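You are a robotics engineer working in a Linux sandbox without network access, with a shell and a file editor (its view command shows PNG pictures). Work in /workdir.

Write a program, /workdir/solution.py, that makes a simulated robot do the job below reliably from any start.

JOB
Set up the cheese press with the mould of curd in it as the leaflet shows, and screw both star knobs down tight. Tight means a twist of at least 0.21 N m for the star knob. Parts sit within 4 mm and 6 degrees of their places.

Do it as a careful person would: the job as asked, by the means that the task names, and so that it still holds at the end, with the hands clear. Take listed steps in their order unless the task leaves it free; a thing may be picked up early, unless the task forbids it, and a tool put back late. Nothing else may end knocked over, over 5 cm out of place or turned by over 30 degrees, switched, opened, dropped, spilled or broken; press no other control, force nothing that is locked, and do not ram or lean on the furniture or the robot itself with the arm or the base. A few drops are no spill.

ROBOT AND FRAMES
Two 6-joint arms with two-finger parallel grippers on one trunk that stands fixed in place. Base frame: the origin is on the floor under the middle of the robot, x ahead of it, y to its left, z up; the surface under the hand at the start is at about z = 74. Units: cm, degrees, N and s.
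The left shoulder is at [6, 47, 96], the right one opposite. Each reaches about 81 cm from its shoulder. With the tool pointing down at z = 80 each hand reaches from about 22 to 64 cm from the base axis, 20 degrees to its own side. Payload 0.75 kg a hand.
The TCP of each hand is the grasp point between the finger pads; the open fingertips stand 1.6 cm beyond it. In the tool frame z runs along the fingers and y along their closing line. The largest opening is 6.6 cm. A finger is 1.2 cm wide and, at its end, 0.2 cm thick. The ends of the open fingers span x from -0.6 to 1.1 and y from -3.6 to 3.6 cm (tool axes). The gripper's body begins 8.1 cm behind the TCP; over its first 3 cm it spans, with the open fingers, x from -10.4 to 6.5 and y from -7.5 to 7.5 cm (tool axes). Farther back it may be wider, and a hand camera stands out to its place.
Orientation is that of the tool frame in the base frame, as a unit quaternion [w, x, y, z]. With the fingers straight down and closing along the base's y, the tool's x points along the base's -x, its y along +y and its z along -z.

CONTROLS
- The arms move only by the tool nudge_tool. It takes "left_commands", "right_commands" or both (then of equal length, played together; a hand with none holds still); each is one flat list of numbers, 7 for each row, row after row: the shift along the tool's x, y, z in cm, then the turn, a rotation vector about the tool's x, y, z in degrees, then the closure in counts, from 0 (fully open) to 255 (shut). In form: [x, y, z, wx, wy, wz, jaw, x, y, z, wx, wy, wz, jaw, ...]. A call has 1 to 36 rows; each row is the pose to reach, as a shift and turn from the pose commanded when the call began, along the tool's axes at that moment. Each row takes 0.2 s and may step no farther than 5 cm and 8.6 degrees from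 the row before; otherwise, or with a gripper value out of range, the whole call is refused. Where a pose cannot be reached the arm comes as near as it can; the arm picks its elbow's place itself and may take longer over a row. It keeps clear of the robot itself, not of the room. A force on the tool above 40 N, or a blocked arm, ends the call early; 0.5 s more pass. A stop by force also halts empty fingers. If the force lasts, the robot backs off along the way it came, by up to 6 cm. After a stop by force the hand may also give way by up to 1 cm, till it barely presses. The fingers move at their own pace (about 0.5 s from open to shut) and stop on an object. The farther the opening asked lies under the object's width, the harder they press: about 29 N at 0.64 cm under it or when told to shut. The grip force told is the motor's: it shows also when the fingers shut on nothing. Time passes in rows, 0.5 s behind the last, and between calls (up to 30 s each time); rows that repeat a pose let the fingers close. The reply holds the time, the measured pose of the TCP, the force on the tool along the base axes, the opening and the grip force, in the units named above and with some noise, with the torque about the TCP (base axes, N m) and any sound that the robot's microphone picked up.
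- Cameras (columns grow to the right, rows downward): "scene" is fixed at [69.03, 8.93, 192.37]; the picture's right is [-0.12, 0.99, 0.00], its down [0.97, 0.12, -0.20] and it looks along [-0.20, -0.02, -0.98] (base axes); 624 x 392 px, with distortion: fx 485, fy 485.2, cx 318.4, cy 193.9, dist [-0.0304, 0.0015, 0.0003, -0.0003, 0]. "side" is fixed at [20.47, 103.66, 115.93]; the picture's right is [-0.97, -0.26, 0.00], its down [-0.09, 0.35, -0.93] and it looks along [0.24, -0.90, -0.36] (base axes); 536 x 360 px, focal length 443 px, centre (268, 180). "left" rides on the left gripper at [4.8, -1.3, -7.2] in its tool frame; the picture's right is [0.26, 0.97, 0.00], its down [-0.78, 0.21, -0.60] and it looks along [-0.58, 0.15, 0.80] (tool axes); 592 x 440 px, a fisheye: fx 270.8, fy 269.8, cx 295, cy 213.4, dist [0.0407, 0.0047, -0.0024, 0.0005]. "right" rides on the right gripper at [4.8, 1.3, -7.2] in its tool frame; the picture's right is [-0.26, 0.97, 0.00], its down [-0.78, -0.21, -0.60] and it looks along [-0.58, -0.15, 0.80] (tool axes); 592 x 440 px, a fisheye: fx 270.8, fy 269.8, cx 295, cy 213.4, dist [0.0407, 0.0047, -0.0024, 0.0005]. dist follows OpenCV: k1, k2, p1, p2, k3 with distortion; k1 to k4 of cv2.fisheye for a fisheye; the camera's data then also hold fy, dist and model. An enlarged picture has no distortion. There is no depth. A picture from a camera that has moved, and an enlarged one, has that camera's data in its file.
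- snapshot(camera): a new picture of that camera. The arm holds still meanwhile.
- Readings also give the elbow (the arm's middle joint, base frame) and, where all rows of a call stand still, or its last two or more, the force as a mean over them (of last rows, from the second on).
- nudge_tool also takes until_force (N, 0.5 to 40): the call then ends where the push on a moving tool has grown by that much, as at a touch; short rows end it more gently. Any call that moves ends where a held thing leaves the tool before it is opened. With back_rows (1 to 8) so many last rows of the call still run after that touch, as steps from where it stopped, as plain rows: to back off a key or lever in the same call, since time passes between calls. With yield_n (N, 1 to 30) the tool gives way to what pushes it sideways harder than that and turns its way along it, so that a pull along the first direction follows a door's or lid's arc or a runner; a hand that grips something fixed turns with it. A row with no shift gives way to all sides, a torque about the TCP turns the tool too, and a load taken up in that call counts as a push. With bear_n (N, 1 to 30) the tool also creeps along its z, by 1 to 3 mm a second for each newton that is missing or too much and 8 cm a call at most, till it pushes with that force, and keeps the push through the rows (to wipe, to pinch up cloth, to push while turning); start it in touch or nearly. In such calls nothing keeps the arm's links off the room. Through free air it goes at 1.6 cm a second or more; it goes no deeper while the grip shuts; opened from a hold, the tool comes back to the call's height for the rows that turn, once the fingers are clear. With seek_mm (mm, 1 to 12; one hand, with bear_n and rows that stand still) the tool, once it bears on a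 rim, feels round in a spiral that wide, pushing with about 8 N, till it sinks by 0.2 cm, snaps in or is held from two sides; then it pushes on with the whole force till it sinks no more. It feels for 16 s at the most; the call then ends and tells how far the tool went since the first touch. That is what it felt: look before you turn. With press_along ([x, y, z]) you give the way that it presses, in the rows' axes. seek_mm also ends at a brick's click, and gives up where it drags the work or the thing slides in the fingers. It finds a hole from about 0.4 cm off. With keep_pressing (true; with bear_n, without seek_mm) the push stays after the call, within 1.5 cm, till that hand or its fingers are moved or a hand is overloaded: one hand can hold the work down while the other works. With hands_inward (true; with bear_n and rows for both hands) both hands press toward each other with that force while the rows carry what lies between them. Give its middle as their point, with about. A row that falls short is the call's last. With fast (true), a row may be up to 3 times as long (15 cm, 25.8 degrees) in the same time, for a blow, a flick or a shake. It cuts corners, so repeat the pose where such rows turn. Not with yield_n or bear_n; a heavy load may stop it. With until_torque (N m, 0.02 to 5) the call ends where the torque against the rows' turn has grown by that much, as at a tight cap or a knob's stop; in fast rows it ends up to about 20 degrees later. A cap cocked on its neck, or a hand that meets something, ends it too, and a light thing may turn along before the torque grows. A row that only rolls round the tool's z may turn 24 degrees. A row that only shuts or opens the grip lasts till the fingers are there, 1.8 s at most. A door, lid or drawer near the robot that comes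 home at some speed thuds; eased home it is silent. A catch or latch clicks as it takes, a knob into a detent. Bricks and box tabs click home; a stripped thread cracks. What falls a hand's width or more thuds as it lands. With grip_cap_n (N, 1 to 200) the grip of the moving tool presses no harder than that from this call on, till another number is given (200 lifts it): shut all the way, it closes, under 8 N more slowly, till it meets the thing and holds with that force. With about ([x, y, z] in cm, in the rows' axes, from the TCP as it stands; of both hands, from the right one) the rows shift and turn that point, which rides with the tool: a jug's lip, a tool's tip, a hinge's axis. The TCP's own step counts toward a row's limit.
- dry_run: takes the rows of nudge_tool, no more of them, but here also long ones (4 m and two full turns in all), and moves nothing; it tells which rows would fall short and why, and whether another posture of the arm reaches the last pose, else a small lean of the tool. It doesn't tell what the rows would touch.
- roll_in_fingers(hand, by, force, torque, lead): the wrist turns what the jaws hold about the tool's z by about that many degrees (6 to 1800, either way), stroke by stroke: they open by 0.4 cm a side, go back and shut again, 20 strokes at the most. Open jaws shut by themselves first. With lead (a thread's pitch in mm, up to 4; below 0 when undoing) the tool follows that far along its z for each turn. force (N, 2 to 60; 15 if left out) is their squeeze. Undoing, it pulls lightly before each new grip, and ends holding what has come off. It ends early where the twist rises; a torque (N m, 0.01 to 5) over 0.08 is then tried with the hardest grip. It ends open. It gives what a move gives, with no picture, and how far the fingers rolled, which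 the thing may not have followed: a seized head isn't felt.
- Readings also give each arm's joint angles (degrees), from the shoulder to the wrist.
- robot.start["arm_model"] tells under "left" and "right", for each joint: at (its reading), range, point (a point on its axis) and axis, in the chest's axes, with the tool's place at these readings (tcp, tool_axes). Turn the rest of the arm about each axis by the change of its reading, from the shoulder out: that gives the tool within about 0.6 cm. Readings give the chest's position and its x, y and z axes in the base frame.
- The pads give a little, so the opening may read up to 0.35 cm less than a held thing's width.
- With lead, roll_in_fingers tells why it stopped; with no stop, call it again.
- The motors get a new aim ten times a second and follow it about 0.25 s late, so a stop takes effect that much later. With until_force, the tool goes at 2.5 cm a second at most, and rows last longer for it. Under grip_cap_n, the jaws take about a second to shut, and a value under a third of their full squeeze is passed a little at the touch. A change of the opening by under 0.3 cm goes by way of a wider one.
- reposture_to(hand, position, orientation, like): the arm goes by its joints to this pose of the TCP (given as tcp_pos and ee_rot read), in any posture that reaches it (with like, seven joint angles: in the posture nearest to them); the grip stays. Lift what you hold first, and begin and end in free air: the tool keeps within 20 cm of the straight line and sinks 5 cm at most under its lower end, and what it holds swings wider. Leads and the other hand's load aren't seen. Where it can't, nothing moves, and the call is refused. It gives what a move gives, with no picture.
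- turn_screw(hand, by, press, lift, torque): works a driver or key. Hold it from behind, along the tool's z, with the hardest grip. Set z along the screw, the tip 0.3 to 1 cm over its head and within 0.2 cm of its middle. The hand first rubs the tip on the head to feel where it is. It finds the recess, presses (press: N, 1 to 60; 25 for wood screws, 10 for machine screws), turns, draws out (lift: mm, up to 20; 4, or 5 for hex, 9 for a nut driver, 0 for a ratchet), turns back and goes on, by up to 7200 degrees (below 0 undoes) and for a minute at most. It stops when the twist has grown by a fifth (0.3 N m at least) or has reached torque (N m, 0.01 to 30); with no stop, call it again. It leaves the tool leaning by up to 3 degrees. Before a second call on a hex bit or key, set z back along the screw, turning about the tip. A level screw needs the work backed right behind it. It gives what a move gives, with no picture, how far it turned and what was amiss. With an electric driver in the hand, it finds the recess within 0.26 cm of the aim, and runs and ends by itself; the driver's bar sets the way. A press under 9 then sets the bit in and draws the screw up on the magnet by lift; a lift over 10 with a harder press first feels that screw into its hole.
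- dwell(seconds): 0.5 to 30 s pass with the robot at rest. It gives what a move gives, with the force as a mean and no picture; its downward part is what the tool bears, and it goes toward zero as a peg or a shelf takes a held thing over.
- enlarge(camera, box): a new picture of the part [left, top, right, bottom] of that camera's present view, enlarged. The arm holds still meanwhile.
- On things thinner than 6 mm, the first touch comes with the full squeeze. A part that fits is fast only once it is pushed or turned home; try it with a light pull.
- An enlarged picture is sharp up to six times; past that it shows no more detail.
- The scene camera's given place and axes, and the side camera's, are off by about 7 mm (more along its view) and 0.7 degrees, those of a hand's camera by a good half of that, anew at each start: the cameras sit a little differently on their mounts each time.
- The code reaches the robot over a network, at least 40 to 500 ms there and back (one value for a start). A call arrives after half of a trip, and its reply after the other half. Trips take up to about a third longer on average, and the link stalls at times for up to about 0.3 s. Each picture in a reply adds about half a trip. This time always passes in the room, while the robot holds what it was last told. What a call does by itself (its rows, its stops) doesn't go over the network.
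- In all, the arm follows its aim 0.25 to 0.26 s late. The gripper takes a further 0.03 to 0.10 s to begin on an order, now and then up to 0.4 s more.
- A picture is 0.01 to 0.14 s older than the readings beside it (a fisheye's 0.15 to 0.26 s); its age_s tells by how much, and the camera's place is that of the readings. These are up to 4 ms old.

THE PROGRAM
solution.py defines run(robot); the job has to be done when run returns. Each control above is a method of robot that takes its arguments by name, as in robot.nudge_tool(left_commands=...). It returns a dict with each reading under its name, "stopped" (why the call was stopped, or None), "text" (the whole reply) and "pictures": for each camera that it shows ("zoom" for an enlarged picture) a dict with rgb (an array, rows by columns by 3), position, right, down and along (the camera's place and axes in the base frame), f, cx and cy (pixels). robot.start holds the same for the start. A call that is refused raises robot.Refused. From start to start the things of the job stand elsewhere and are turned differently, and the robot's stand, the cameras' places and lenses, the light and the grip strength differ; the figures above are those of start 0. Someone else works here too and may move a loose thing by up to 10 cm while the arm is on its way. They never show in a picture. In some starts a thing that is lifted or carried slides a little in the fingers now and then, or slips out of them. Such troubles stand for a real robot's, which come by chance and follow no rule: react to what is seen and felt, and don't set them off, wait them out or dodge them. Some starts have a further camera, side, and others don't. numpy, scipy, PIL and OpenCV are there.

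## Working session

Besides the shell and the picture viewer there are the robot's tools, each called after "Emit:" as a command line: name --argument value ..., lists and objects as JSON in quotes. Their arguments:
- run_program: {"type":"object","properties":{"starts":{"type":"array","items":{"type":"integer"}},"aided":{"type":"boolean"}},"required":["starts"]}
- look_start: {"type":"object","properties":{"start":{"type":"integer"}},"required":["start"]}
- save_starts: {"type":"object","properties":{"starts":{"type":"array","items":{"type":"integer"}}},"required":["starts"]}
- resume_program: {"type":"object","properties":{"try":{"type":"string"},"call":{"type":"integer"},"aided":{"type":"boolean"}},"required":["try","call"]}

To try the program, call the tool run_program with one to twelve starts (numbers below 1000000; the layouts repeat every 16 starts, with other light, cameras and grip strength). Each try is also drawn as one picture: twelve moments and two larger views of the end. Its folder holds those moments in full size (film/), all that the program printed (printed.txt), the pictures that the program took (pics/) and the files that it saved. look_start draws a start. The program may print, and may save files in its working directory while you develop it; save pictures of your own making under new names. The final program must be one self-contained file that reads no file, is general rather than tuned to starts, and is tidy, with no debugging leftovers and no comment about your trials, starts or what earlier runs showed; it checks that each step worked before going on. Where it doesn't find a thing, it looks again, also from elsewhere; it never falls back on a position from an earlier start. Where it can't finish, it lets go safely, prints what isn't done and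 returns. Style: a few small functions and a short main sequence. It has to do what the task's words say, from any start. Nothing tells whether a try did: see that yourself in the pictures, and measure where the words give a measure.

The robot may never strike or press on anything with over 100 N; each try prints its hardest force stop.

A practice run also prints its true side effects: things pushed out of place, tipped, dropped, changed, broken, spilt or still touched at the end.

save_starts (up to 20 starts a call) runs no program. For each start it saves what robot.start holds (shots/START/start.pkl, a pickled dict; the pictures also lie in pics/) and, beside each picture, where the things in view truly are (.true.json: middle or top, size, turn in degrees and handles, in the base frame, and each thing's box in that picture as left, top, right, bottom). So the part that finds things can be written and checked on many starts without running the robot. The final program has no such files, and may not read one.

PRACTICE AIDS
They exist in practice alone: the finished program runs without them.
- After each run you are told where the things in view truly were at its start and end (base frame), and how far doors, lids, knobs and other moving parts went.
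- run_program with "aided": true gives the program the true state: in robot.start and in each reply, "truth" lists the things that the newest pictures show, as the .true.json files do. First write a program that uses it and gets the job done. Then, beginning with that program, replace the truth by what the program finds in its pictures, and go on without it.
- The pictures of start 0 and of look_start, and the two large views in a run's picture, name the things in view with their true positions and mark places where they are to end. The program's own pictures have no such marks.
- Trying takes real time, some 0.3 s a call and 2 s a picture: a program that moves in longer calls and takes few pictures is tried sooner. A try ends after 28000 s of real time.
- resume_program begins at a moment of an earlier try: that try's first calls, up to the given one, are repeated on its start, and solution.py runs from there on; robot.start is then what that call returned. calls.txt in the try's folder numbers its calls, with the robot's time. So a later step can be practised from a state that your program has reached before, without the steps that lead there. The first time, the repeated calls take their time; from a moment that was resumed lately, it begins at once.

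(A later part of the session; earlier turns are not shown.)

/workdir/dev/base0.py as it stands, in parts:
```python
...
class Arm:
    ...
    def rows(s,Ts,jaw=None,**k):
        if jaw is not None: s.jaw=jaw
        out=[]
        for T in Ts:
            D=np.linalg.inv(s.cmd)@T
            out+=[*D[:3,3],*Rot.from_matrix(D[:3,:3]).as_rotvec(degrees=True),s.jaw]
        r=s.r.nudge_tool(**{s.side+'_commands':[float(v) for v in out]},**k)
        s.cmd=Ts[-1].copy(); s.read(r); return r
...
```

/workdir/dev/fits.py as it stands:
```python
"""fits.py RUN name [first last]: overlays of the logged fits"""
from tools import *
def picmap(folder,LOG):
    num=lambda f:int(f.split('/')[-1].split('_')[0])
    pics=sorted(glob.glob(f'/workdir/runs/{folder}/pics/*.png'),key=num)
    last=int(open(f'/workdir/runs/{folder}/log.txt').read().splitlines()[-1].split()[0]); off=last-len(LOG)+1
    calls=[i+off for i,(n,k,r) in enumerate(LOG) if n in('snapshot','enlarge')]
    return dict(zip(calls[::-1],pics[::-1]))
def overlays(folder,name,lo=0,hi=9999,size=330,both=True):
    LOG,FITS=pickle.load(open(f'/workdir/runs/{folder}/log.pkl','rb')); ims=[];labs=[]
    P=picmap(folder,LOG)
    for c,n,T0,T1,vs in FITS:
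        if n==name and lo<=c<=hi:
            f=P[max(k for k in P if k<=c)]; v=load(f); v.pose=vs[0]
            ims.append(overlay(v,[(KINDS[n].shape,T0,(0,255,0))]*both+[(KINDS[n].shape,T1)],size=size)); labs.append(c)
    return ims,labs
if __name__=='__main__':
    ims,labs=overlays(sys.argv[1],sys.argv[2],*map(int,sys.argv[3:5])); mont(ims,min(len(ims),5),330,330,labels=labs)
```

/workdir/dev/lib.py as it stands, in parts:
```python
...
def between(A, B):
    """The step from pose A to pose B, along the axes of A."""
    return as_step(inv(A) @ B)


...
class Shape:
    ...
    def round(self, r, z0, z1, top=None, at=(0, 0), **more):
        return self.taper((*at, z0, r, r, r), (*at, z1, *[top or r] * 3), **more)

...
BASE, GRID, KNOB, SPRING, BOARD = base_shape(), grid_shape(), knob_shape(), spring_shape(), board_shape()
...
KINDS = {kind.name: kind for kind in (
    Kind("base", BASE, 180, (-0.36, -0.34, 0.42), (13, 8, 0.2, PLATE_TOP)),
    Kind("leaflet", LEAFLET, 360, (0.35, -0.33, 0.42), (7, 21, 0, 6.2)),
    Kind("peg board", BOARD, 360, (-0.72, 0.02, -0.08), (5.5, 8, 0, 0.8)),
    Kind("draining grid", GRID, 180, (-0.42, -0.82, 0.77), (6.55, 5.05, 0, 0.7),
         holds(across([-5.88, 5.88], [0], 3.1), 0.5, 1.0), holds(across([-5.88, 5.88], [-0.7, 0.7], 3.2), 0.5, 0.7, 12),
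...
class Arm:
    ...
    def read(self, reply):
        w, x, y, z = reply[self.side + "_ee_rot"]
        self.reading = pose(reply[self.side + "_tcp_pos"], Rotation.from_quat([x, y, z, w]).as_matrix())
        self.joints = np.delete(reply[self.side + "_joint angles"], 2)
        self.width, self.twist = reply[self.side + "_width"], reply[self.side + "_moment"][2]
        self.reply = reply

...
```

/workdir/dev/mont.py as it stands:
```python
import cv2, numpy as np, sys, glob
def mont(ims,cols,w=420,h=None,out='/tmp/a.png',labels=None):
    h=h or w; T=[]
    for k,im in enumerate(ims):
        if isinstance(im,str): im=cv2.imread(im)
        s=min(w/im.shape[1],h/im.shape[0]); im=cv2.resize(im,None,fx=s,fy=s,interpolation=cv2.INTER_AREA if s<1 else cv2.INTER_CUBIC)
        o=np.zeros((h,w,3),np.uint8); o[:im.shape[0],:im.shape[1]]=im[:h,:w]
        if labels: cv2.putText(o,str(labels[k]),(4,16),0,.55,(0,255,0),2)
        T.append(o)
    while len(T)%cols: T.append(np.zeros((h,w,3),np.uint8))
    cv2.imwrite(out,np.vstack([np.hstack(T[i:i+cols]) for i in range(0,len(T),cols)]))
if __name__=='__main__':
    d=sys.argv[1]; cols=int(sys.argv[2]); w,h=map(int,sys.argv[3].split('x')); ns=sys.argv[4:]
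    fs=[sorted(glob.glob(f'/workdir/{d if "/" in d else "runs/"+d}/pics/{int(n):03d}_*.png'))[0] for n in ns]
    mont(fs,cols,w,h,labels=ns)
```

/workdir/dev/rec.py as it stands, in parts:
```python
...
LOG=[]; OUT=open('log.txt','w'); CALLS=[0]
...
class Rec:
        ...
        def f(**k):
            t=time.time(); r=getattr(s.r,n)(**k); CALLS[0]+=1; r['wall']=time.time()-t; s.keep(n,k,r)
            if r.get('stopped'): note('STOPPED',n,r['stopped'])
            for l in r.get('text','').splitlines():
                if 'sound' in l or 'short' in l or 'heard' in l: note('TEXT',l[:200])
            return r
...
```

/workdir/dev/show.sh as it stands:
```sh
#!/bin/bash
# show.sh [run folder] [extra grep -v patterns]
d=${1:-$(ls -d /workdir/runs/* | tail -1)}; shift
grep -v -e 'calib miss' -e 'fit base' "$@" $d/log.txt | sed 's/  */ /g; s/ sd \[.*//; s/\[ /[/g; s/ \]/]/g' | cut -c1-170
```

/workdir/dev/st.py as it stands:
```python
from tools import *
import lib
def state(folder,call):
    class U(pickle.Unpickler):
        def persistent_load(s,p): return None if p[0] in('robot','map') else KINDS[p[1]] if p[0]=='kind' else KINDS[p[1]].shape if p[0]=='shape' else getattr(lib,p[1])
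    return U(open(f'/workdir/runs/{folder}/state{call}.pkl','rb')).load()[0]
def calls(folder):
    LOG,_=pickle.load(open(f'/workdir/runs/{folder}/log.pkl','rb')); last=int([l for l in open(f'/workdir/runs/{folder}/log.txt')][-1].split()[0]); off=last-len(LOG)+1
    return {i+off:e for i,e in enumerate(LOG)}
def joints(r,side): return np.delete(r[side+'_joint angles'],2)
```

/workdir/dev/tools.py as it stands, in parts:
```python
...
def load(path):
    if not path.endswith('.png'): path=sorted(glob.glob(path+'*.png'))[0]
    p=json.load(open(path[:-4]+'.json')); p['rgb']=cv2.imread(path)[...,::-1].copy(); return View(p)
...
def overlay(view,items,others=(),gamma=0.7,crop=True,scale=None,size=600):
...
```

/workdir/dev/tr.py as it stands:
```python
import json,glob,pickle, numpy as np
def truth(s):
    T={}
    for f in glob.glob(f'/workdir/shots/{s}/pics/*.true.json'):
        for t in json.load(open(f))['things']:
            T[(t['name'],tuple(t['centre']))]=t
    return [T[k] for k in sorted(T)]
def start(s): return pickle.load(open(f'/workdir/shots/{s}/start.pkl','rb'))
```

```bash
cd /workdir/dev && cat > ov2.py <<'E'
"""ov2.py RUN call [call...]: picture at a call with base + last thing fit overlay"""
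from fits import *
folder=sys.argv[1]; LOG,FITS=pickle.load(open(f'/workdir/runs/{folder}/log.pkl','rb')); P=picmap(folder,LOG); ims=[]
for call in map(int,sys.argv[2:]):
    F=[f for f in FITS if f[0]==call]; v=load(P[max(k for k in P if k<=call)]); v.pose=F[-1][4][0]
    B=[f for f in FITS if f[1]=='base' and f[0]<=call][-1]
    last=[f for f in F if f[1]!='base'][0]
    ims.append(overlay(v,[(BASE,B[2],(0,255,0)),(KINDS[last[1]].shape,last[3])],crop=False,size=900))
mont(ims,min(2,len(ims)),900,670,labels=sys.argv[2:])
E
python3 ov2.py 021_start15 208 239; grep 'fit base' ../runs/021_start15/log.txt | awk '$1>=191 && $1<=330' | sed 's/  */ /g; s/ sd \[.*//' | cut -c1-100 | head -40
```

```text
205 fit base match 0.53 n 107 moved [-0.39 0.08 0. 0. 0. -0.08]
205 fit base match 0.53 n 103 moved [-0.05 -0.01 -0.03 0. 0.01 -0. ]
208 fit base match 0.74 n 72 moved [-0.12 -0. 0. 0. 0. 0. ]
208 fit base match 0.73 n 72 moved [-0.02 -0. -0.01 0. 0. 0. ]
212 fit base match 0.73 n 73 moved [-0.16 -0.01 0. 0. 0. 0.03]
212 fit base match 0.73 n 71 moved [-0.02 0.01 0. -0. -0.01 -0. ]
224 fit base match 0.76 n 71 moved [-0.17 0. 0. 0. 0. 0.03]
224 fit base match 0.75 n 71 moved [-0.02 -0. -0. -0. -0. -0. ]
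232 fit base match 0.75 n 71 moved [-0.04 -0. 0. 0. 0. -0.04]
232 fit base match 0.75 n 71 moved [-0.01 -0. -0. -0. -0. -0. ]
239 fit base match 0.74 n 71 moved [-0.09 0.01 0. 0. 0. 0.01]
239 fit base match 0.74 n 71 moved [-0.02 0.01 -0.01 -0. 0. 0. ]
251 fit base match 0.68 n 76 moved [-0.07 0. 0. 0. 0. -0.05]
251 fit base match 0.68 n 76 moved [-0.02 -0. -0.01 -0. -0. -0. ]
257 fit base match 0.7 n 73 moved [-0.03 0. 0. 0. 0. -0.09]
257 fit base match 0.7 n 73 moved [-0.01 0. -0. -0. -0. -0.01]
263 fit base match 0.72 n 73 moved [-0.02 -0. 0. 0. 0. 0. ]
263 fit base match 0.72 n 73 moved [-0.01 -0. 0. -0. -0. -0. ]
269 fit base match 0.73 n 70 moved [-0.12 -0. 0. 0. 0. 0.01]
269 fit base match 0.7 n 70 moved [-0.02 0. -0. -0. -0. -0. ]
281 fit base match 0.71 n 73 moved [-0.04 0. 0. 0. 0. -0.01]
281 fit base match 0.71 n 73 moved [-0.01 0. -0. -0. -0. -0. ]
292 fit base match 0.68 n 74 moved [-0.01 -0. 0. 0. 0. -0.02]
292 fit base match 0.68 n 74 moved [-0. -0. 0. -0. -0. -0.]
304 fit base match 0.7 n 75 moved [-0.02 -0.01 0. 0. 0. 0.02]
304 fit base match 0.7 n 75 moved [-0.01 -0.01 0. 0. 0. 0. ]
```

View /tmp/a.png

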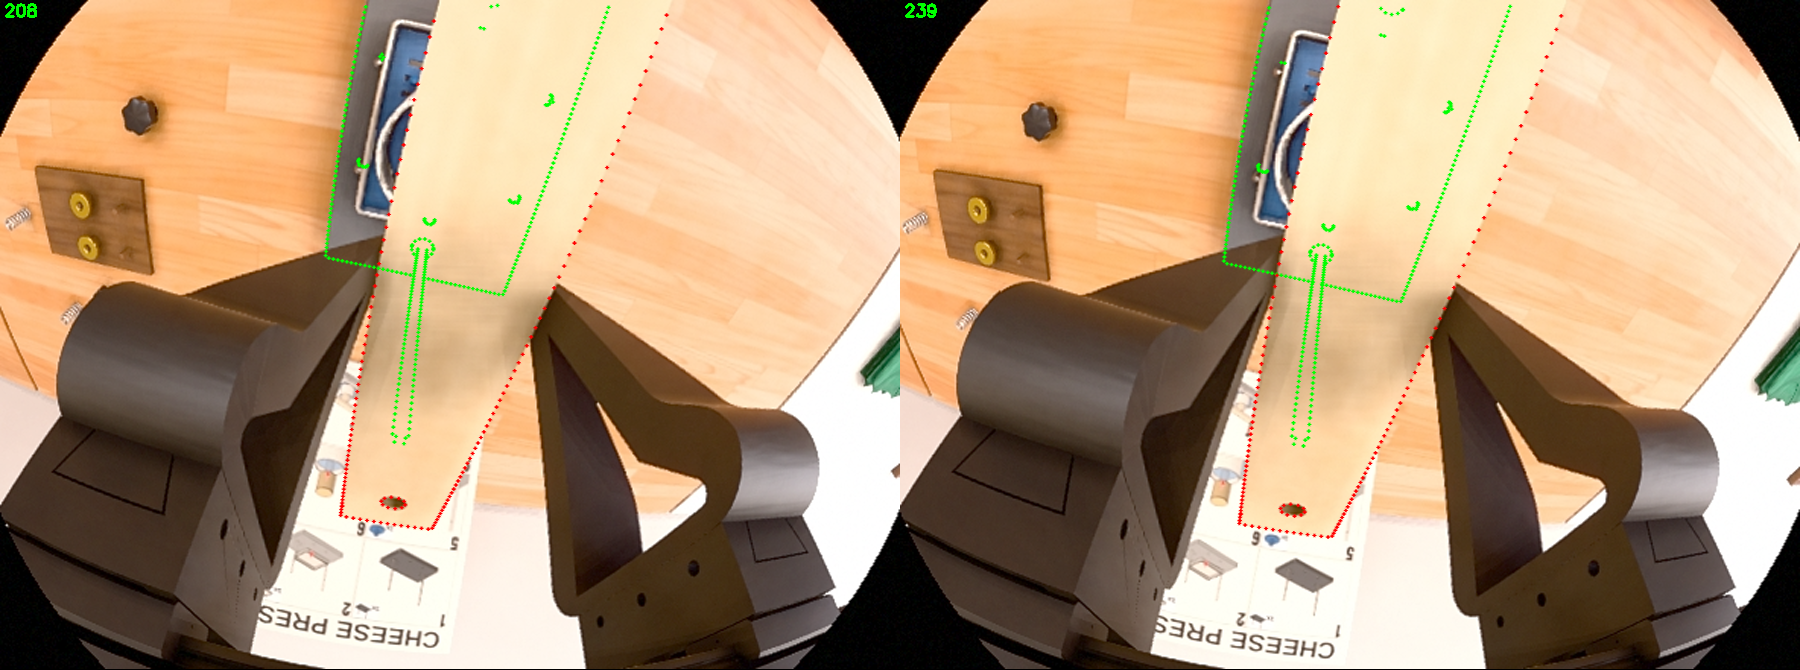

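```bash
cd /workdir/dev && cat > basefit.py <<'E'
import re,sys,numpy as np
for s in sys.argv[1:]:
    L=open(f'/workdir/runs/{s}/log.txt').read().splitlines(); cur='';out=[];last=None; rows=[]
    for l in L:
        w=l.split()
        if len(w)>2 and w[1]=='PLAN': cur=w[2][:4]
        m=re.match(r'\s*(\d+)\s+fit base match (\S+) n (\d+) moved \[(.*?)\] sd \[(.*?)\]',l)
        if m:
            sd=np.array(m[5].split(),float); mv=np.array(m[4].split(),float)
            if sd[2]==0 and int(m[1])>32: rows.append((cur,int(m[1]),float(m[2]),int(m[3]),mv,sd))
    print('==',s,len(rows),'match pct',np.percentile([r[2] for r in rows],[0,5,25,50]).round(2))
    print('  '+' '.join('%s@%d(m%.2f n%d %.2f,%.2f,%.2f)'%(c,k,m,n,mv[0],mv[1],mv[5]) for c,k,m,n,mv,sd in rows if (np.linalg.norm(mv*[1,1,0,0,0,.2])>.12 or m<.5))[:900])
E
python3 basefit.py 021_start{1,6,9,10,12,13,14}; for s in 6 9 10 12 13 14 15; do grep -h TRUTH ../runs/021_start$s/log.txt | grep -o "('base', [^)]*)" | uniq | tr '\n' ' '; echo; done
```

```text
== 021_start1 9 match pct [0.45 0.46 0.57 0.64]
  whey@46(m0.47 n74 -0.03,-0.03,-0.05) whey@49(m0.45 n80 -0.02,-0.03,0.17) whey@62(m0.57 n122 -0.08,-0.05,-0.58) drai@89(m0.72 n219 0.16,-0.02,0.26) moul@104(m0.69 n156 -0.11,-0.00,0.40)
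== 021_start6 41 match pct [0.   0.43 0.65 0.76]
  whey@47(m0.51 n56 -0.22,0.03,-0.27) whey@50(m0.46 n61 0.17,-0.02,0.20) whey@56(m0.54 n82 0.20,-0.05,0.23) pres@170(m0.80 n143 -0.12,0.02,0.01) pres@180(m0.85 n270 0.14,0.01,-0.04) cros@224(m0.40 n124 0.31,0.00,-0.03) cros@227(m0.43 n112 -0.14,0.01,-0.16) spri@260(m0.47 n220 -0.05,0.02,0.07) spri@264(m0.48 n211 0.17,0.02,0.03) spri@274(m0.60 n212 0.16,0.02,0.13) spri@299(m0.79 n178 -0.19,-0.02,0.00) wash@333(m0.66 n169 0.19,0.02,-0.08) wash@349(m0.65 n203 -0.20,-0.01,-0.02) wash@365(m0.81 n133 0.08,-0.11,-0.26) star@396(m0.72 n16 -0.06,0.11,0.24) star@427(m0.78 n66 0.02,0.10,0.39) star@623(m0.63 n5 0.17,0.01,0.02) star@654(m0.81 n111 -0.11,-0.05,-0.19) star@675(m0.00 n0 0.00,0.00,-0.00)
== 021_start9 31 match pct [0.39 0.44 0.65 0.7 ]
  whey@46(m0.48 n53 0.08,-0.01,0.01) whey@54(m0.59 n61 0.03,-0.17,0.11) drai@69(m0.71 n118 0.00,0.24,-0.19) cros@197(m0.39 n124 -0.02,-0.10,0.02) cros@200(m0.42 n107 -0.14,-0.11,0.13) cros@208(m0.46 n107 0.01,-0.10,0.05) spri@322(m0.66 n236 0.09,-0.11,0.06)
== 021_start10 54 match pct [0.45 0.52 0.67 0.75]
  whey@47(m0.45 n101 0.36,-0.04,0.08) whey@50(m0.47 n110 -0.11,-0.04,0.30) whey@59(m0.47 n157 -0.13,-0.03,0.17) drai@75(m0.55 n185 -0.12,0.01,0.09) moul@109(m0.65 n210 0.18,-0.00,-0.01) foll@144(m0.76 n98 -0.22,0.00,-0.50) pres@182(m0.75 n300 0.11,-0.00,0.47) cros@250(m0.78 n62 -0.17,0.00,-0.08) cros@267(m0.74 n173 0.21,-0.04,0.16) spri@364(m0.78 n22 -0.23,0.03,0.04) spri@412(m0.67 n213 0.24,0.01,-0.07) star@535(m0.66 n190 0.16,-0.05,-0.28) star@539(m0.75 n175 0.17,0.02,0.14) star@565(m0.75 n8 -0.33,-0.02,-0.02) star@583(m0.78 n107 0.17,0.01,0.08)
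== 021_start12 44 match pct [0.36 0.46 0.64 0.71]
  whey@51(m0.36 n89 0.25,0.06,-0.04) whey@54(m0.42 n103 -0.12,0.07,-0.13) whey@66(m0.47 n137 -0.07,0.04,-0.15) cros@265(m0.46 n107 0.27,-0.12,0.47) cros@268(m0.64 n68 -0.26,-0.06,0.08) cros@275(m0.65 n65 0.23,-0.05,0.43) cros@295(m0.73 n179 -0.03,0.13,-0.59) wash@421(m0.81 n55 -0.02,-0.12,0.47) star@445(m0.49 n172 0.09,0.10,-0.04) star@449(m0.50 n168 0.09,0.10,-0.09) star@654(m0.79 n137 0.02,0.10,-0.42)
== 021_start13 59 match pct [0.   0.   0.6  0.66]
  cros@242(m0.36 n129 -0.30,-0.12,-0.14) cros@245(m0.39 n111 0.10,-0.15,-0.46) spri@313(m0.74 n26 -0.16,-0.09,-0.09) spri@420(m0.66 n26 -0.13,-0.08,-0.08) spri@426(m0.72 n26 0.09,0.12,0.13) spri@477(m0.69 n26 0.13,0.07,0.07) wash@534(m0.60 n12 -0.19,-0.22,-0.24) star@566(m0.60 n148 0.16,0.07,0.20) star@603(m0.52 n8 -0.11,-0.06,-0.07) star@622(m0.00 n0 0.00,0.00,0.00) star@742(m0.72 n174 0.12,0.12,0.10) star@785(m0.00 n0 0.00,-0.00,-0.00) star@835(m0.00 n0 0.00,-0.00,-0.00) star@904(m0.00 n0 0.00,-0.00,-0.00) star@947(m0.00 n0 0.00,-0.00,-0.00)
== 021_start14 51 match pct [0.34 0.44 0.6  0.64]
  whey@46(m0.34 n84 0.03,0.01,-0.10) whey@49(m0.35 n102 -0.00,0.02,0.10) whey@62(m0.46 n140 -0.02,0.04,0.08) drai@75(m0.60 n224 0.08,0.16,0.19) moul@101(m0.45 n116 -0.05,-0.13,-0.39) moul@104(m0.44 n109 -0.10,-0.14,-0.50) moul@119(m0.59 n162 -0.08,-0.10,-0.19) foll@141(m0.48 n283 -0.01,0.01,0.02) foll@144(m0.49 n284 -0.02,0.02,0.01) cros@240(m0.75 n63 0.19,0.07,-0.07) cros@272(m0.69 n181 -0.20,-0.07,0.14) star@579(m0.64 n37 -0.01,-0.09,0.44) star@669(m0.64 n115 0.08,0.10,-0.57) star@808(m0.85 n25 -0.13,0.05,0.01) star@931(m0.71 n117 0.12,-0.07,-0.17) star@1045(m0.85 n26 -0.12,0.00,0.16)
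('base', [41.7, -7.6, 85.2], -18.0, 0) 
('base', [40.7, 2.4, 85.2], 81.0, 0) 
('base', [48.0, -2.9, 85.2], -96.0, 0) 
('base', [41.4, -14.1, 85.2], 2.0, 0) 
('base', [47.7, -8.2, 85.2], 14.0, 0) 
('base', [53.6, 5.3, 85.2], -86.0, 0) 
('base', [44.3, 13.4, 85.2], 1.0, 0) 
```

```bash
cd /workdir/dev && cat > basefit2.py <<'E'
from tools import *
import re
for s in sys.argv[1:]:
    LOG,FITS=pickle.load(open(f'/workdir/runs/{s}/log.pkl','rb'))
    L=[m for m in (re.match(r'\s*(\d+)\s+fit base match (\S+) n (\d+) moved \[(.*?)\] sd \[(.*?)\]',l) for l in open(f'/workdir/runs/{s}/log.txt')) if m]
    B=[f for f in FITS if f[1]=='base']; assert len(B)==len(L)
    rows=[(f,m) for f,m in zip(B,L) if f[0]>32 and np.array(m[5].split(),float)[2]==0]
    T0=rows[0][0][2]
    d=np.array([between(T0,f[3])[[0,1,5]] for f,m in rows]); n=np.array([int(m[3]) for f,m in rows]); q=np.array([float(m[2]) for f,m in rows])
    g=(n>140)&(q>.55)
    print(s,g.sum(),'mean',d[g].mean(0),'sd',d[g].std(0),' rest',d[~g].mean(0),d[~g].std(0))
E
python3 basefit2.py 021_start{1,6,9,10,12,13,14,15} 020_start{4,5,8}
```

```text
021_start1 6 mean [ 0.006 -0.091 -0.153] sd [0.036 0.011 0.151]  rest [-0.044 -0.037 -0.152] [0.027 0.01  0.315]
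021_start6 20 mean [ 0.007  0.011 -0.033] sd [0.074 0.018 0.068]  rest [0.034 0.029 0.003] [0.108 0.053 0.208]
021_start9 16 mean [ 0.032 -0.011 -0.024] sd [0.04  0.015 0.068]  rest [ 0.035 -0.007 -0.03 ] [0.05  0.055 0.092]
021_start10 23 mean [0.002 0.01  0.041] sd [0.067 0.021 0.096]  rest [-0.073  0.007  0.043] [0.119 0.03  0.179]
021_start12 25 mean [-0.041  0.006  0.04 ] sd [0.029 0.025 0.087]  rest [-0.024 -0.03   0.184] [0.115 0.062 0.225]
021_start13 20 mean [-0.001 -0.029 -0.03 ] sd [0.027 0.021 0.153]  rest [-0.063 -0.047 -0.02 ] [0.085 0.054 0.116]
021_start14 25 mean [0.01  0.078 0.013] sd [0.051 0.023 0.131]  rest [0.015 0.064 0.012] [0.085 0.049 0.213]
021_start15 12 mean [-0.037  0.026 -0.059] sd [0.052 0.031 0.123]  rest [-1.173  0.085 -0.121] [0.601 0.024 0.213]
020_start4 19 mean [ 0.036 -0.042  0.064] sd [0.065 0.075 0.143]  rest [ 0.022 -0.033  0.037] [0.057 0.055 0.213]
020_start5 19 mean [-0.05   0.046 -0.245] sd [0.024 0.021 0.052]  rest [-0.057  0.073 -0.261] [0.061 0.033 0.143]
020_start8 12 mean [0.012 0.031 0.027] sd [0.02  0.023 0.043]  rest [ 0.024  0.015 -0.007] [0.07  0.029 0.046]
```

```bash
cd /workdir && grep survey runs/021_start9/log.txt | cut -c1-420 | sed -n '1p;2p;3p'; dev/show.sh runs/021_start9 -e TRUTH | awk '$1>=425 && $1<=447' | cut -c1-200; dev/show.sh runs/021_start9 -e TRUTH | awk '$1>=112 && $1<=117' | cut -c1-200
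```

```text
 13 survey base(39.2,3.1,74.0,82) leaf(76.9,-3.7,74.0,-0) boar(63.8,-31.3,74.0,-179) grid(62.0,0.1,74.0,58) foll(48.0,-31.2,74.0,0) pan(59.4,25.2,74.0,90) bar(52.3,49.2,74.0,167) moul(44.0,-18.3,74.0,0) bloc(65.7,-14.5,74.0,0) knob(72.9,-22.9,74.0,45) knob(65.8,-22.3,74.0,38) wash(66.3,-30.7,75.8,0) wash(61.3,-30.9,75.8,0) spri(38.3,-28.2,74.0,0) spri(65.4,-43.8,74.0,0)
124 survey base(39.1,3.1,74.0,82) grid(39.1,3.1,77.5,81) pan(38.9,3.1,77.1,82) moul(39.1,3.1,78.3,22) leaf(76.9,-3.7,74.0,-0) boar(63.7,-31.3,74.0,-179) foll(52.1,-27.1,74.0,0) bar(52.3,49.2,74.0,167) bloc(65.7,-14.5,74.0,0) knob(72.9,-22.9,74.0,45) knob(65.8,-22.3,74.0,38) wash(66.3,-30.7,75.8,0) wash(61.3,-30.8,75.8,0) spri(38.3,-28.2,74.0,0) spri(65.4,-43.9,74.0,0)
447 survey base(39.2,3.2,74.0,82) grid(39.2,3.2,77.5,81) pan(39.1,3.2,77.1,82) moul(39.2,3.2,78.3,22) foll(39.2,3.2,83.3,37) bar(39.2,3.2,89.8,82) bloc(39.2,3.2,84.1,-8) wash(40.7,13.1,95.0,7) wash(37.8,-6.7,95.0,37) spri(40.7,13.1,91.8,52) spri(37.8,-6.7,91.8,37) leaf(76.9,-3.7,74.0,-0) boar(63.6,-31.4,74.0,-179) knob(65.8,-22.3,74.0,38) knob(72.9,-23.0,74.0,46)
425 fit washer match 0.78 n 127 moved [-0.11 -0.02 -0.04 -0.06 -0.15 -0.23]
425 fit washer match 0.8 n 127 moved [-0.11 -0.02 -0.03 -0.03 -0.09 0.37]
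425 PUT ['spring']
425 CHECKPOINT 425 washer
425 PLAN star knob [72.86 -22.9 74.] right lean 45.0 cost 52.35 grip [-0.46 0. 2.55] to [37.81 -6.71 96.05]
426 jaw 4.7 -> 4.66
430 fit star knob match 0.85 n 150 moved [0.07 -0. 0. 0. 0. 0.34]
430 fit star knob match 0.84 n 150 moved [0.07 -0. 0. 0. 0. 0.34]
431 moved [-0.06 0.05 -0.1 0.22 0.14 0.22] F [-7.0, -1.1, 2.6]
431 settled [-0.06 0.05 -0.1 0.22 0.14 0.22]
432 moved [-0.06 0.07 -0.35 -0.1 0.67 0.08] F [-1.5, 0.9, 1.2]
433 moved [-0.01 0.22 -0.16 -0. 0.28 0.24] F [-2.4, -0.6, 1.5]
439 moved [0.34 -0.06 -0.23 0.09 -0.44 -0.36] F [7.4, 1.6, -2.6]
440 settled [0.04 -0.13 -0.87 -0.09 0.17 -0.33]
440 TROUBLE the fingers did not get around a part
447 survey base(39.2,3.2,74.0,82) grid(39.2,3.2,77.5,81) pan(39.1,3.2,77.1,82) moul(39.2,3.2,78.3,22) foll(39.2,3.2,83.3,37) bar(39.2,3.2,89.8,82) bloc(39.2,3.2,84.1,-8) 
447 TROUBLE no way was found to bring the star knob to its place
112 fit mould match 0.8 n 150 moved [0. 0.01 0.05 0.04 0.28 0.02]
112 fit mould match 0.82 n 150 moved [-0. 0.02 0.05 0.04 0.29 -0.17]
112 PUT ['mould']
112 CHECKPOINT 112 mould
112 PLAN follower [48.05 -31.24 74.] right lean 10.0 cost 6.61 grip [-0.48 0. 3.73] to [39.12 3.11 83.3]
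113 jaw 3.8 -> 3.79
117 fit follower match 0.05 n 140 moved [-0.02 0.06 0. 0. 0. 0.]
117 fit follower match 0.1 n 140 moved [-0.73 -1.38 0. 0. 0. 0.]
117 TROUBLE the follower is not seen where it should be
```

```bash
cd /workdir && dev/show.sh runs/021_start13 -e TRUTH -e jaw | awk '$1>=366 && $1<=489' | grep -v moved\ \\[.*F | cut -c1-130 | head -70
```

```text
366 fit spring match 0.59 n 76 moved [-0.07 -0.07 -0.29 0.43 -0.35 -0.04]
366 fit spring match 0.69 n 72 moved [0.03 0.11 -0.52 4.73 -2.55 0.25]
366 PUT ['spring']
366 PLAN spring [57.27 -6.82 91.23] right lean 45.0 cost 22.84 grip [-0. -0.32 3.01] to [57.18 -6.9 91.75]
370 fit spring match 0.57 n 63 moved [0.26 0.12 0. 0. 0. -0.]
370 fit spring match 0.54 n 64 moved [0.26 0.13 0. 0. 0. -0.]
371 settled [-0.06 0.05 0.1 0.2 -0.15 0.04]
373 settled [-0.02 0.06 0.12 0.13 0.06 -0.01]
378 fit spring match 0.65 n 87 moved [-0.03 0.06 -0.2 -0.51 2.94 -0.03]
378 fit spring match 0.61 n 93 moved [0.34 0.02 -0.42 -0.07 -0.73 -0.07]
382 fit spring match 0.66 n 89 moved [0.14 0.06 -0.23 -0.63 1.3 -0.1]
382 fit spring match 0.65 n 93 moved [0.14 0.07 -0.32 -0.71 -6.23 -0.14]
386 fit spring match 0.7 n 90 moved [0.21 0.04 -0.29 -0. 2.07 -0.05]
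386 fit spring match 0.64 n 94 moved [0.08 0.07 -0.33 -1.44 -5.97 -0.22]
389 settled [0.02 0.03 0.27 0.8 -0.82 -0.18]
390 LOWER False [-0.02 0.04 4.71] elbow 55.3 F 6.4
394 fit spring match 0.68 n 91 moved [0.22 0.08 -0.25 -0.72 2.15 -0.08]
394 fit spring match 0.61 n 94 moved [0.14 0.08 -0.31 -0.81 -5.85 -0.11]
396 settled [0.03 -0.01 -0.02 0.67 0.43 -0.]
397 LOWER False [-0.22 0.02 4.76] elbow 57.4 F 5.8
401 fit spring match 0.68 n 85 moved [0.18 0.07 -0.23 -1.02 1.69 -0.09]
401 fit spring match 0.72 n 70 moved [0.26 0.04 -0.2 0.04 7.57 -0.11]
405 settled [-0.04 -0.02 -0.48 -0.6 0.74 -0.24]
406 LOWER False [-0.04 0.26 4.67] elbow 56.1 F 5.7
410 fit spring match 0.67 n 88 moved [0.15 0.06 -0.2 -0.98 1.52 -0.04]
410 fit spring match 0.63 n 92 moved [0.11 0.08 -0.28 -1.29 -6.26 -0.24]
416 settled [-0.02 0.03 0.38 -0.1 0.09 -0.02]
417 LOWER False [0.1 -0.19 4.68] elbow 56.1 F 6.0
421 fit spring match 0.62 n 86 moved [0.14 0.08 -0.22 -0.08 1.77 -0.01]
421 fit spring match 0.72 n 70 moved [0.22 0.04 -0.18 -0.21 7.74 0.03]
422 settled [-0.04 0.02 -0.05 0.04 0.07 0.31]
423 LOWER False [0.21 0.02 4.76] elbow 64.7 F 6.6
427 fit spring match 0.73 n 68 moved [0.03 0.02 -0.04 0.24 -0.4 0.01]
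427 fit spring match 0.74 n 65 moved [0.28 -0.04 -0.06 0.29 0.48 -0.05]
433 settled [0.05 0.01 -0.19 -0.3 0.13 0.07]
434 LOWER False [-0.17 0.16 4.72] elbow 64.7 F 3.3
438 fit spring match 0.7 n 68 moved [0.04 0.01 -0.01 0.27 0.2 0.01]
438 fit spring match 0.71 n 68 moved [0.03 0. -0.01 0.28 0.36 -0.1]
446 settled [-0.01 0.08 -0.18 0.47 -0.19 -0.03]
447 LOWER False [0.12 -0.23 4.68] elbow 64.5 F 4.9
451 fit spring match 0.7 n 67 moved [0.06 0.01 -0.02 0.39 0.31 -0.01]
451 fit spring match 0.7 n 67 moved [0.12 0. -0.03 0.56 0.13 -0.05]
459 settled [0.02 0.09 -0.37 -0.08 0.13 -0.05]
460 LOWER False [-0.12 -0.2 4.69] elbow 66.4 F 5.3
464 fit spring match 0.71 n 69 moved [0. -0. 0.01 0.11 0.26 -0.03]
464 fit spring match 0.72 n 65 moved [0.02 -0. 0.01 0.45 0.22 -0.08]
472 settled [-0.04 0.03 0.12 0.15 -0.05 0.13]
474 LOWER False [0.09 0.23 2.77] elbow 68.5 F -0.7
478 fit spring match 0.69 n 62 moved [0.04 -0.01 -0.01 0.2 -0.02 -0.]
478 fit spring match 0.69 n 61 moved [0.05 -0.02 -0.03 0.47 -1.33 -0.07]
481 settled [0.01 -0.02 0.04 -0.28 0.14 -0.18]
485 LOWER True [0.05 0.21 -0.16] elbow 70.2 F 3.0
489 fit spring match 0.56 n 63 moved [-0.06 -0.15 0.02 0.48 0.75 -0.01]
489 fit spring match 0.62 n 47 moved [-0.03 0.57 -0.53 0.74 3.57 -0.27]
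489 PUT ['spring']
489 CHECKPOINT 489 spring
489 PLAN washer [59.48 -45.78 75.8] right lean 0.0 cost 1.1 grip [0.3 -0.18 1.3] to [37.77 -11.27 94.95]
```

```bash
cd /workdir && dev/show.sh runs/021_start14 -e TRUTH | awk '$1>=182 && $1<=208' | cut -c1-220; grep -h -e STOPPED -e TEXT -e TROUBLE runs/020_start5/log.txt runs/01[0-9]*/log.txt 2>/dev/null | grep -v torque | cut -c1-200 | head -30
```

```text
182 fit pressing block match 0.84 n 76 moved [0.16 -0.09 -0.05 0.05 0.02 -0.06]
182 fit pressing block match 0.85 n 76 moved [0.16 -0.1 -0.05 0. 0.03 -0.45]
182 PUT ['pressing block']
182 CHECKPOINT 182 pressing block
182 PLAN cross bar [60.94 43.4 74.] left lean 20.0 cost 36.53 grip [-6.64 0. 2.03] to [53.83 4.28 89.75]
183 jaw 5.6 -> 5.59
188 fit cross bar match 0.94 n 130 moved [0. -0. 0. 0. 0. -0.18]
188 fit cross bar match 0.94 n 130 moved [0. -0. 0. 0. 0. -0.18]
189 moved [-0.15 -0.17 -0.09 -0. 0.25 -0.57] F [1.4, 0.1, 2.7]
190 settled [0. -0.12 0.07 0.25 0.17 -0.02]
191 moved [-0.19 0.09 0.04 0.21 0.37 -0.16] F [-4.0, 1.4, 2.9]
194 moved [0.04 -0.05 -0.25 -0.15 -0.07 0.32] F [-0.6, 0.5, -4.2]
194 settled [0.04 -0.05 -0.25 -0.15 -0.07 0.32]
195 jaw 0 -> 3.95
196 STOPPED nudge_tool stopped in row 5 (left hand): the held thing left the tool; the commanded pose is now the measured one
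197 moved [-0.01 -0.03 -0.19 0.13 0.19 0.09] F [0.5, -0.3, -0.2]
199 TROUBLE the cross bar is not in the fingers
200 jaw 5.6 -> 5.59
207 survey base(53.8,4.3,74.0,95) grid(53.8,4.3,77.5,95) foll(53.8,4.3,83.3,94) pan(53.8,4.3,77.1,95) moul(53.7,4.4,78.3,20) bloc(53.8,4.3,84.1,20) leaf(66.8,6.6,74.0,6) 
207 PLAN cross bar [60.92 43.53 74.] left lean 20.0 cost 36.22 grip [-6.64 0. 2.03] to [53.83 4.28 89.75]
208 jaw 5.6 -> 5.59
165 STOPPED nudge_tool stopped in row 1 (right hand): the held thing left the tool; the commanded pose is now the measured one
166 TROUBLE the follower is not in the fingers
286 STOPPED nudge_tool stopped in row 8 (right hand): the held thing left the tool; the commanded pose is now the measured one
286 TROUBLE the arm met something on its way
556 TROUBLE the star knob is not seen where it should be
600 TROUBLE the star knob is not seen where it should be
612 TROUBLE the star knob is not seen where it should be
624 TROUBLE the star knob is not seen where it should be
636 TROUBLE the star knob is not seen where it should be
648 TROUBLE the star knob is not seen where it should be
660 TROUBLE the star knob is not seen where it should be
672 TROUBLE the star knob is not seen where it should be
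684 TROUBLE the star knob is not seen where it should be
 48 TROUBLE no clear way was found
 82 TROUBLE no clear way was found
118 TROUBLE no clear way was found
164 TROUBLE no clear way was found
196 TROUBLE no clear way was found
228 TROUBLE no clear way was found
591 TROUBLE no way was found to bring the washer to its place
672 TEXT heard: thud
676 TROUBLE the star knob is not seen where it should be
713 TEXT heard: thud
716 TROUBLE the star knob is not seen where it should be
728 TROUBLE the star knob is not seen where it should be
740 TROUBLE the star knob is not seen where it should be
752 TROUBLE the star knob is not seen where it should be
764 TROUBLE the star knob is not seen where it should be
776 TROUBLE the star knob is not seen where it should be
788 TROUBLE the star knob is not seen where it should be
```

```bash
cd /workdir/dev && cat > slips.py <<'E'
from st import *
for folder in sys.argv[1:]:
    C=calls(folder)
    for i,(n,k,r) in C.items():
        if r.get('stopped') and 'left the tool' in r['stopped']:
            side='left' if 'left hand' in r['stopped'] else 'right'
            print(folder,i,r['stopped'][:40])
            j=i
            while C[j][2].get(side+'_finger_force',99)>3 or j==i: j-=1
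            for m in range(j,i+1):
                q=C[m][2]
                if side+'_tcp_pos' in q: print('   ',m,q['time'],q[side+'_tcp_pos'],q[side+'_width'],q[side+'_finger_force'],len(C[m][1].get(side+'_commands',[]))//7)
E
python3 slips.py 020_start5 021_start14; cat ../runs/020_start5/printed.txt | tail -5; cat ../runs/021_start14/printed.txt | tail
```

```text
020_start5 165 stopped in row 1 (right hand): the held 
    162 262.4 [39.89, -39.73, 77.92] 3.77 0.1 2
    163 263.6 [39.9, -39.81, 77.89] 2.08 20.0 2
    164 265.2 [39.85, -39.79, 83.81] 0.01 16.2 5
    165 265.9 [39.86, -39.78, 83.84] 0.01 15.7 2
020_start5 286 stopped in row 8 (right hand): the held 
    281 416.4 [29.29, 0.45, 76.28] 5.66 0.1 2
    282 417.6 [29.29, 0.45, 76.33] 3.92 20.0 2
    283 419.1 [29.35, 0.39, 82.15] 3.92 20.2 5
    284 420.1 [29.37, 0.4, 82.2] 3.92 20.0 2
    286 422.8 [32.49, -2.12, 95.85] 0.0 16.2 16
021_start14 196 stopped in row 5 (left hand): the held t
    194 291.6 [54.31, 42.62, 76.62] 5.59 0.1 2
    195 292.8 [54.41, 42.67, 76.79] 3.95 33.0 2
    196 294.8 [54.48, 42.93, 82.96] 0.0 23.4 5
       ~~~~~~~~~~~~^^^^^^^^^^^^^^^^^^^^^^^^^^^^^^^^^^^^^^
  File "solution.py", line 1147, in measure
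    raise Trouble(f"the {thing.name} is not seen where it should be")
<run_path>.Trouble: the star knob is not seen where it should be

, 0, 0, 15])
    ~~~~~~~~~~~~^^^^^^^^^^^^^^^^^^^^^^^^^^^^^^^^^^^^^^^^^^^^^^^^^^^^^^^^^^^^^^^^^^^^^^^^^^^^^^^^^^^^^^^^^^^
  File "solution.py", line 1148, in measure
    raise Trouble(f"the {thing.name} is not seen where it should be")
<run_path>.Trouble: the star knob is not seen where it should be
```

```bash
cd /workdir/dev && cat stack.py probe.py; python3 stack.py 021_start12 021_start10 021_start13 | cut -c1-200 | head -70
```

```text
from st import *
for f in sys.argv[1:]:
    C=calls(f); last=None; print('==',f)
    first=[int(l.split()[0]) for l in open(f'/workdir/runs/{f}/log.txt') if ' PULL ' in l][-1]
    for c,(n,k,r) in C.items():
        if c<first or 'truth' not in r: continue
        T=r['truth']; g=lambda name:sorted([t for t in T if name in t['name']],key=lambda t:t['centre'][0]+t['centre'][1])
        row=' '.join('%s %s'%(name[:3],' '.join('%.1f'%t['centre'][2]+('/%d'%t['tilt'] if t['tilt'] else '') for t in g(name))) for name in ('knob','washer','spring','bar','block','follower','mould'))
        if row!=last and len(g('knob'))==2: print(c,row,[t['yaw'] for t in g('knob')]); last=row
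    print('end',[t['yaw'] for t in g('knob')])
import sys,re
for f in sys.argv[1:]:
    print('==',f); row=[]; n=0
    for l in open(f'/workdir/runs/{f}/log.txt'):
        w=l.split()
        if len(w)<2: continue
        if w[1]=='PROBE': row.append('%.0f/%.2f'%(float(w[2]),float(w[4])))
        elif w[1]=='STOPPED' and 'torque' in l: row.append('STOP')
        elif w[1]=='TEXT': row.append(l.strip())
        elif w[1]=='STROKE':
            n+=float(w[5])
            if row: print(' ',w[0],w[2][0],'lean',w[3],'step',w[5],'sum %.0f'%n,'w',w[7],' '.join(row)); row=[]
            last=w
        elif w[1]=='TRUTH' and n:
            k=re.findall(r"'knob', \[[^\]]*, ([\d.]+)\]",l); print('   z',k,'idle',last[8],end='')
        elif w[1]=='CHECKPOINT' and n: print(' |',w[3])
== 021_start12
484 kno 97.2 97.2 was 95.2 95.2 spr 93.4 93.4 bar 90.8 blo 86.9 fol 85.3 mou 81.9 [45.0, 165.0]
496 kno 97.1 97.2 was 95.2 95.2 spr 93.4 93.4 bar 90.8 blo 86.9 fol 85.3 mou 81.9 [-122.0, 165.0]
504 kno 97.0 97.2 was 95.2 95.2 spr 93.4 93.4 bar 90.8 blo 86.9 fol 85.3 mou 81.9 [-125.0, 165.0]
508 kno 96.9 97.2 was 95.2 95.2 spr 93.4 93.4 bar 90.8 blo 86.9 fol 85.3 mou 81.9 [52.0, 165.0]
516 kno 96.8 97.2 was 95.2 95.2 spr 93.4 93.4 bar 90.8 blo 86.9 fol 85.3 mou 81.9 [47.0, 165.0]
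520 kno 96.7 97.2 was 95.2 95.2 spr 93.4 93.4 bar 90.8 blo 86.9 fol 85.3 mou 81.9 [-135.0, 165.0]
528 kno 96.6 97.2 was 95.2 95.2 spr 93.4 93.4 bar 90.8 blo 86.9 fol 85.3 mou 81.9 [-117.0, 165.0]
548 kno 96.6 97.1 was 95.2 95.2 spr 93.4 93.4 bar 90.8 blo 86.9 fol 85.3 mou 81.9 [-138.0, 28.0]
564 kno 96.6 97.0 was 95.2 95.2 spr 93.4 93.4 bar 90.8 blo 86.9 fol 85.3 mou 81.9 [-138.0, 148.0]
584 kno 96.6 96.9 was 95.2 95.2 spr 93.4 93.4 bar 90.8 blo 86.9 fol 85.3 mou 81.9 [-138.0, -153.0]
604 kno 96.6 96.8 was 95.2 95.2 spr 93.4 93.4 bar 90.8 blo 86.9 fol 85.3 mou 81.9 [-138.0, -93.0]
624 kno 96.6 96.7 was 95.2 95.2 spr 93.4 93.4 bar 90.8 blo 86.9 fol 85.3 mou 81.9 [-138.0, -34.0]
644 kno 96.6 96.6 was 95.2 95.2 spr 93.4 93.4 bar 90.8 blo 86.9 fol 85.3 mou 81.9 [-138.0, 23.0]
end [118.0, -118.0]
== 021_start10
575 kno 97.2 97.2 was 95.1 95.1 spr 93.3 93.3 bar 90.7 blo 86.9 fol 85.3 mou 81.9 [-83.0, 112.0]
594 kno 97.2 97.1 was 95.1 95.1 spr 93.3 93.3 bar 90.7 blo 86.9 fol 85.3 mou 81.9 [-83.0, 12.0]
614 kno 97.2 97.0 was 95.1 95.1 spr 93.3 93.3 bar 90.7 blo 86.9 fol 85.3 mou 81.9 [-83.0, 70.0]
634 kno 97.2 96.9 was 95.1 95.1 spr 93.3 93.3 bar 90.7 blo 86.9 fol 85.3 mou 81.9 [-83.0, 127.0]
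650 kno 97.2 96.8 was 95.1 95.1 spr 93.3 93.3 bar 90.7 blo 86.9 fol 85.3 mou 81.9 [-83.0, -117.0]
670 kno 97.2 96.7 was 95.1 95.1 spr 93.3 93.3 bar 90.7 blo 86.9 fol 85.3 mou 81.9 [-83.0, -61.0]
690 kno 97.2 96.6 was 95.1 95.1 spr 93.3 93.3 bar 90.7 blo 86.9 fol 85.3 mou 81.9 [-83.0, -4.0]
710 kno 97.1 96.6 was 95.1 95.1 spr 93.3 93.3 bar 90.7 blo 86.9 fol 85.3 mou 81.9 [-167.0, -124.0]
723 kno 97.0 96.6 was 95.1 95.1 spr 93.3 93.3 bar 90.7 blo 86.9 fol 85.3 mou 81.9 [-174.0, -124.0]
731 kno 96.9 96.6 was 95.1 95.1 spr 93.3 93.3 bar 90.7 blo 86.9 fol 85.3 mou 81.9 [-55.0, -124.0]
743 kno 96.8 96.6 was 95.1 95.1 spr 93.3 93.3 bar 90.7 blo 86.9 fol 85.3 mou 81.9 [-61.0, -124.0]
751 kno 96.7 96.6 was 95.1 95.1 spr 93.3 93.3 bar 90.7 blo 86.9 fol 85.3 mou 81.9 [58.0, -124.0]
759 kno 96.6 96.6 was 95.1 95.1 spr 93.3 93.3 bar 90.7 blo 86.9 fol 85.3 mou 81.9 [177.0, -124.0]
791 kno 96.6 96.5 was 95.1 95.1 spr 93.3 93.3 bar 90.7 blo 86.9 fol 85.3 mou 81.9 [57.0, 73.0]
795 kno 96.6 96.5 was 95.2 95.1 spr 93.3 93.3 bar 90.7 blo 86.9 fol 85.3 mou 81.9 [57.0, 12.0]
799 kno 96.6 96.5 was 95.2 95.1 spr 93.3 93.2 bar 90.7 blo 86.9 fol 85.3 mou 81.9 [57.0, -49.0]
803 kno 96.6 96.5 was 95.2 95.1 spr 93.4 93.2 bar 90.7 blo 86.9 fol 85.3 mou 81.9 [57.0, -109.0]
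823 kno 96.6 96.5 was 95.2 95.1 spr 93.3 93.2 bar 90.7 blo 86.9 fol 85.3 mou 81.9 [-48.0, -109.0]
827 kno 96.5 96.5 was 95.1 95.1 spr 93.3 93.2 bar 90.7 blo 86.9 fol 85.3 mou 81.9 [-168.0, -109.0]
831 kno 96.5 96.5 was 95.1 95.1 spr 93.2 93.2 bar 90.6 blo 86.8 fol 85.2 mou 81.8 [72.0, -109.0]
832 kno 96.5 96.5 was 95.1 95.1 spr 93.2 93.2 bar 90.6 blo 86.8 fol 85.2 mou 81.9 [72.0, -109.0]
843 kno 96.5 96.5 was 95.1 95.1 spr 93.2 93.2 bar 90.6 blo 86.8 fol 85.2 mou 81.8 [72.0, -110.0]
848 kno 96.5 96.4 was 95.1 95.0 spr 93.2 93.2 bar 90.6 blo 86.8 fol 85.2 mou 81.8 [72.0, 132.0]
874 kno 96.4 96.4 was 95.0 95.0 spr 93.2 93.2 bar 90.6 blo 86.8 fol 85.2 mou 81.8 [-43.0, 62.0]
end [-43.0, 62.0]
== 021_start13
615 kno 97.2 97.2 was 95.1 95.1 spr 93.3 93.3 bar 90.7 blo 86.9 fol 85.3 mou 81.9 [-138.0, -78.0]
636 kno 97.2 97.1 was 95.1 95.1 spr 93.3 93.3 bar 90.7 blo 86.9 fol 85.3 mou 81.9 [-138.0, 162.0]
656 kno 97.2 97.0 was 95.1 95.1 spr 93.3 93.3 bar 90.7 blo 86.9 fol 85.3 mou 81.9 [-138.0, -139.0]
672 kno 97.2 96.9 was 95.1 95.1 spr 93.3 93.3 bar 90.7 blo 86.9 fol 85.3 mou 81.9 [-138.0, -21.0]
692 kno 97.2 96.8 was 95.1 95.1 spr 93.3 93.3 bar 90.7 blo 86.9 fol 85.3 mou 81.9 [-138.0, 33.0]
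712 kno 97.2 96.7 was 95.1 95.1 spr 93.3 93.3 bar 90.7 blo 86.9 fol 85.3 mou 81.9 [-138.0, 90.0]
732 kno 97.2 96.6 was 95.1 95.1 spr 93.3 93.3 bar 90.7 blo 86.9 fol 85.3 mou 81.9 [-138.0, 147.0]
747 kno 97.1 96.6 was 95.1 95.1 spr 93.3 93.3 bar 90.7 blo 86.9 fol 85.3 mou 81.9 [59.0, 87.0]
755 kno 97.0 96.6 was 95.1 95.1 spr 93.3 93.3 bar 90.7 blo 86.9 fol 85.3 mou 81.9 [57.0, 87.0]
759 kno 96.9 96.6 was 95.1 95.1 spr 93.3 93.3 bar 90.7 blo 86.9 fol 85.3 mou 81.9 [-123.0, 87.0]
767 kno 96.8 96.6 was 95.1 95.1 spr 93.3 93.3 bar 90.7 blo 86.9 fol 85.3 mou 81.9 [-128.0, 87.0]
771 kno 96.7 96.6 was 95.1 95.1 spr 93.3 93.3 bar 90.7 blo 86.9 fol 85.3 mou 81.9 [50.0, 87.0]
779 kno 96.6 96.6 was 95.1 95.1 spr 93.3 93.3 bar 90.7 blo 86.9 fol 85.3 mou 81.9 [48.0, 87.0]
804 kno 96.6 96.5 was 95.1 95.1 spr 93.3 93.3 bar 90.7 blo 86.9 fol 85.3 mou 81.9 [48.0, -140.0]
808 kno 96.6 96.5 was 95.2 95.1 spr 93.3 93.3 bar 90.7 blo 86.9 fol 85.3 mou 81.9 [48.0, 159.0]
812 kno 96.6 96.5 was 95.2 95.1 spr 93.4 93.2 bar 90.7 blo 86.9 fol 85.3 mou 81.9 [48.0, 98.0]
823 kno 96.6 96.5 was 95.2 95.1 spr 93.3 93.2 bar 90.7 blo 86.9 fol 85.3 mou 81.9 [-110.0, 98.0]
828 kno 96.5 96.5 was 95.1 95.1 spr 93.3 93.2 bar 90.7 blo 86.9 fol 85.3 mou 81.9 [79.0, 98.0]
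840 kno 96.5 96.5 was 95.1 95.1 spr 93.3 93.2 bar 90.6 blo 86.8 fol 85.2 mou 81.9 [58.0, 43.0]
844 kno 96.5 96.5 was 95.1 95.1 spr 93.3 93.2 bar 90.6 blo 86.8 fol 85.2 mou 81.8 [58.0, -16.0]
848 kno 96.5 96.4 was 95.1 95.0 spr 93.3 93.2 bar 90.6 blo 86.8 fol 85.2 mou 81.8 [58.0, -76.0]
869 kno 96.5 96.4 was 95.1 95.0 spr 93.2 93.2 bar 90.6 blo 86.8 fol 85.2 mou 81.8 [-50.0, -170.0]
884 kno 96.4 96.4 was 95.1 95.0 spr 93.2 93.2 bar 90.6 blo 86.8 fol 85.2 mou 81.8 [-83.0, -170.0]
890 kno 96.4 96.4 was 95.0 95.0 spr 93.2 93.2 bar 90.6 blo 86.8 fol 85.2 mou 81.8 [-105.0, -170.0]
end [-106.0, -171.0]
```

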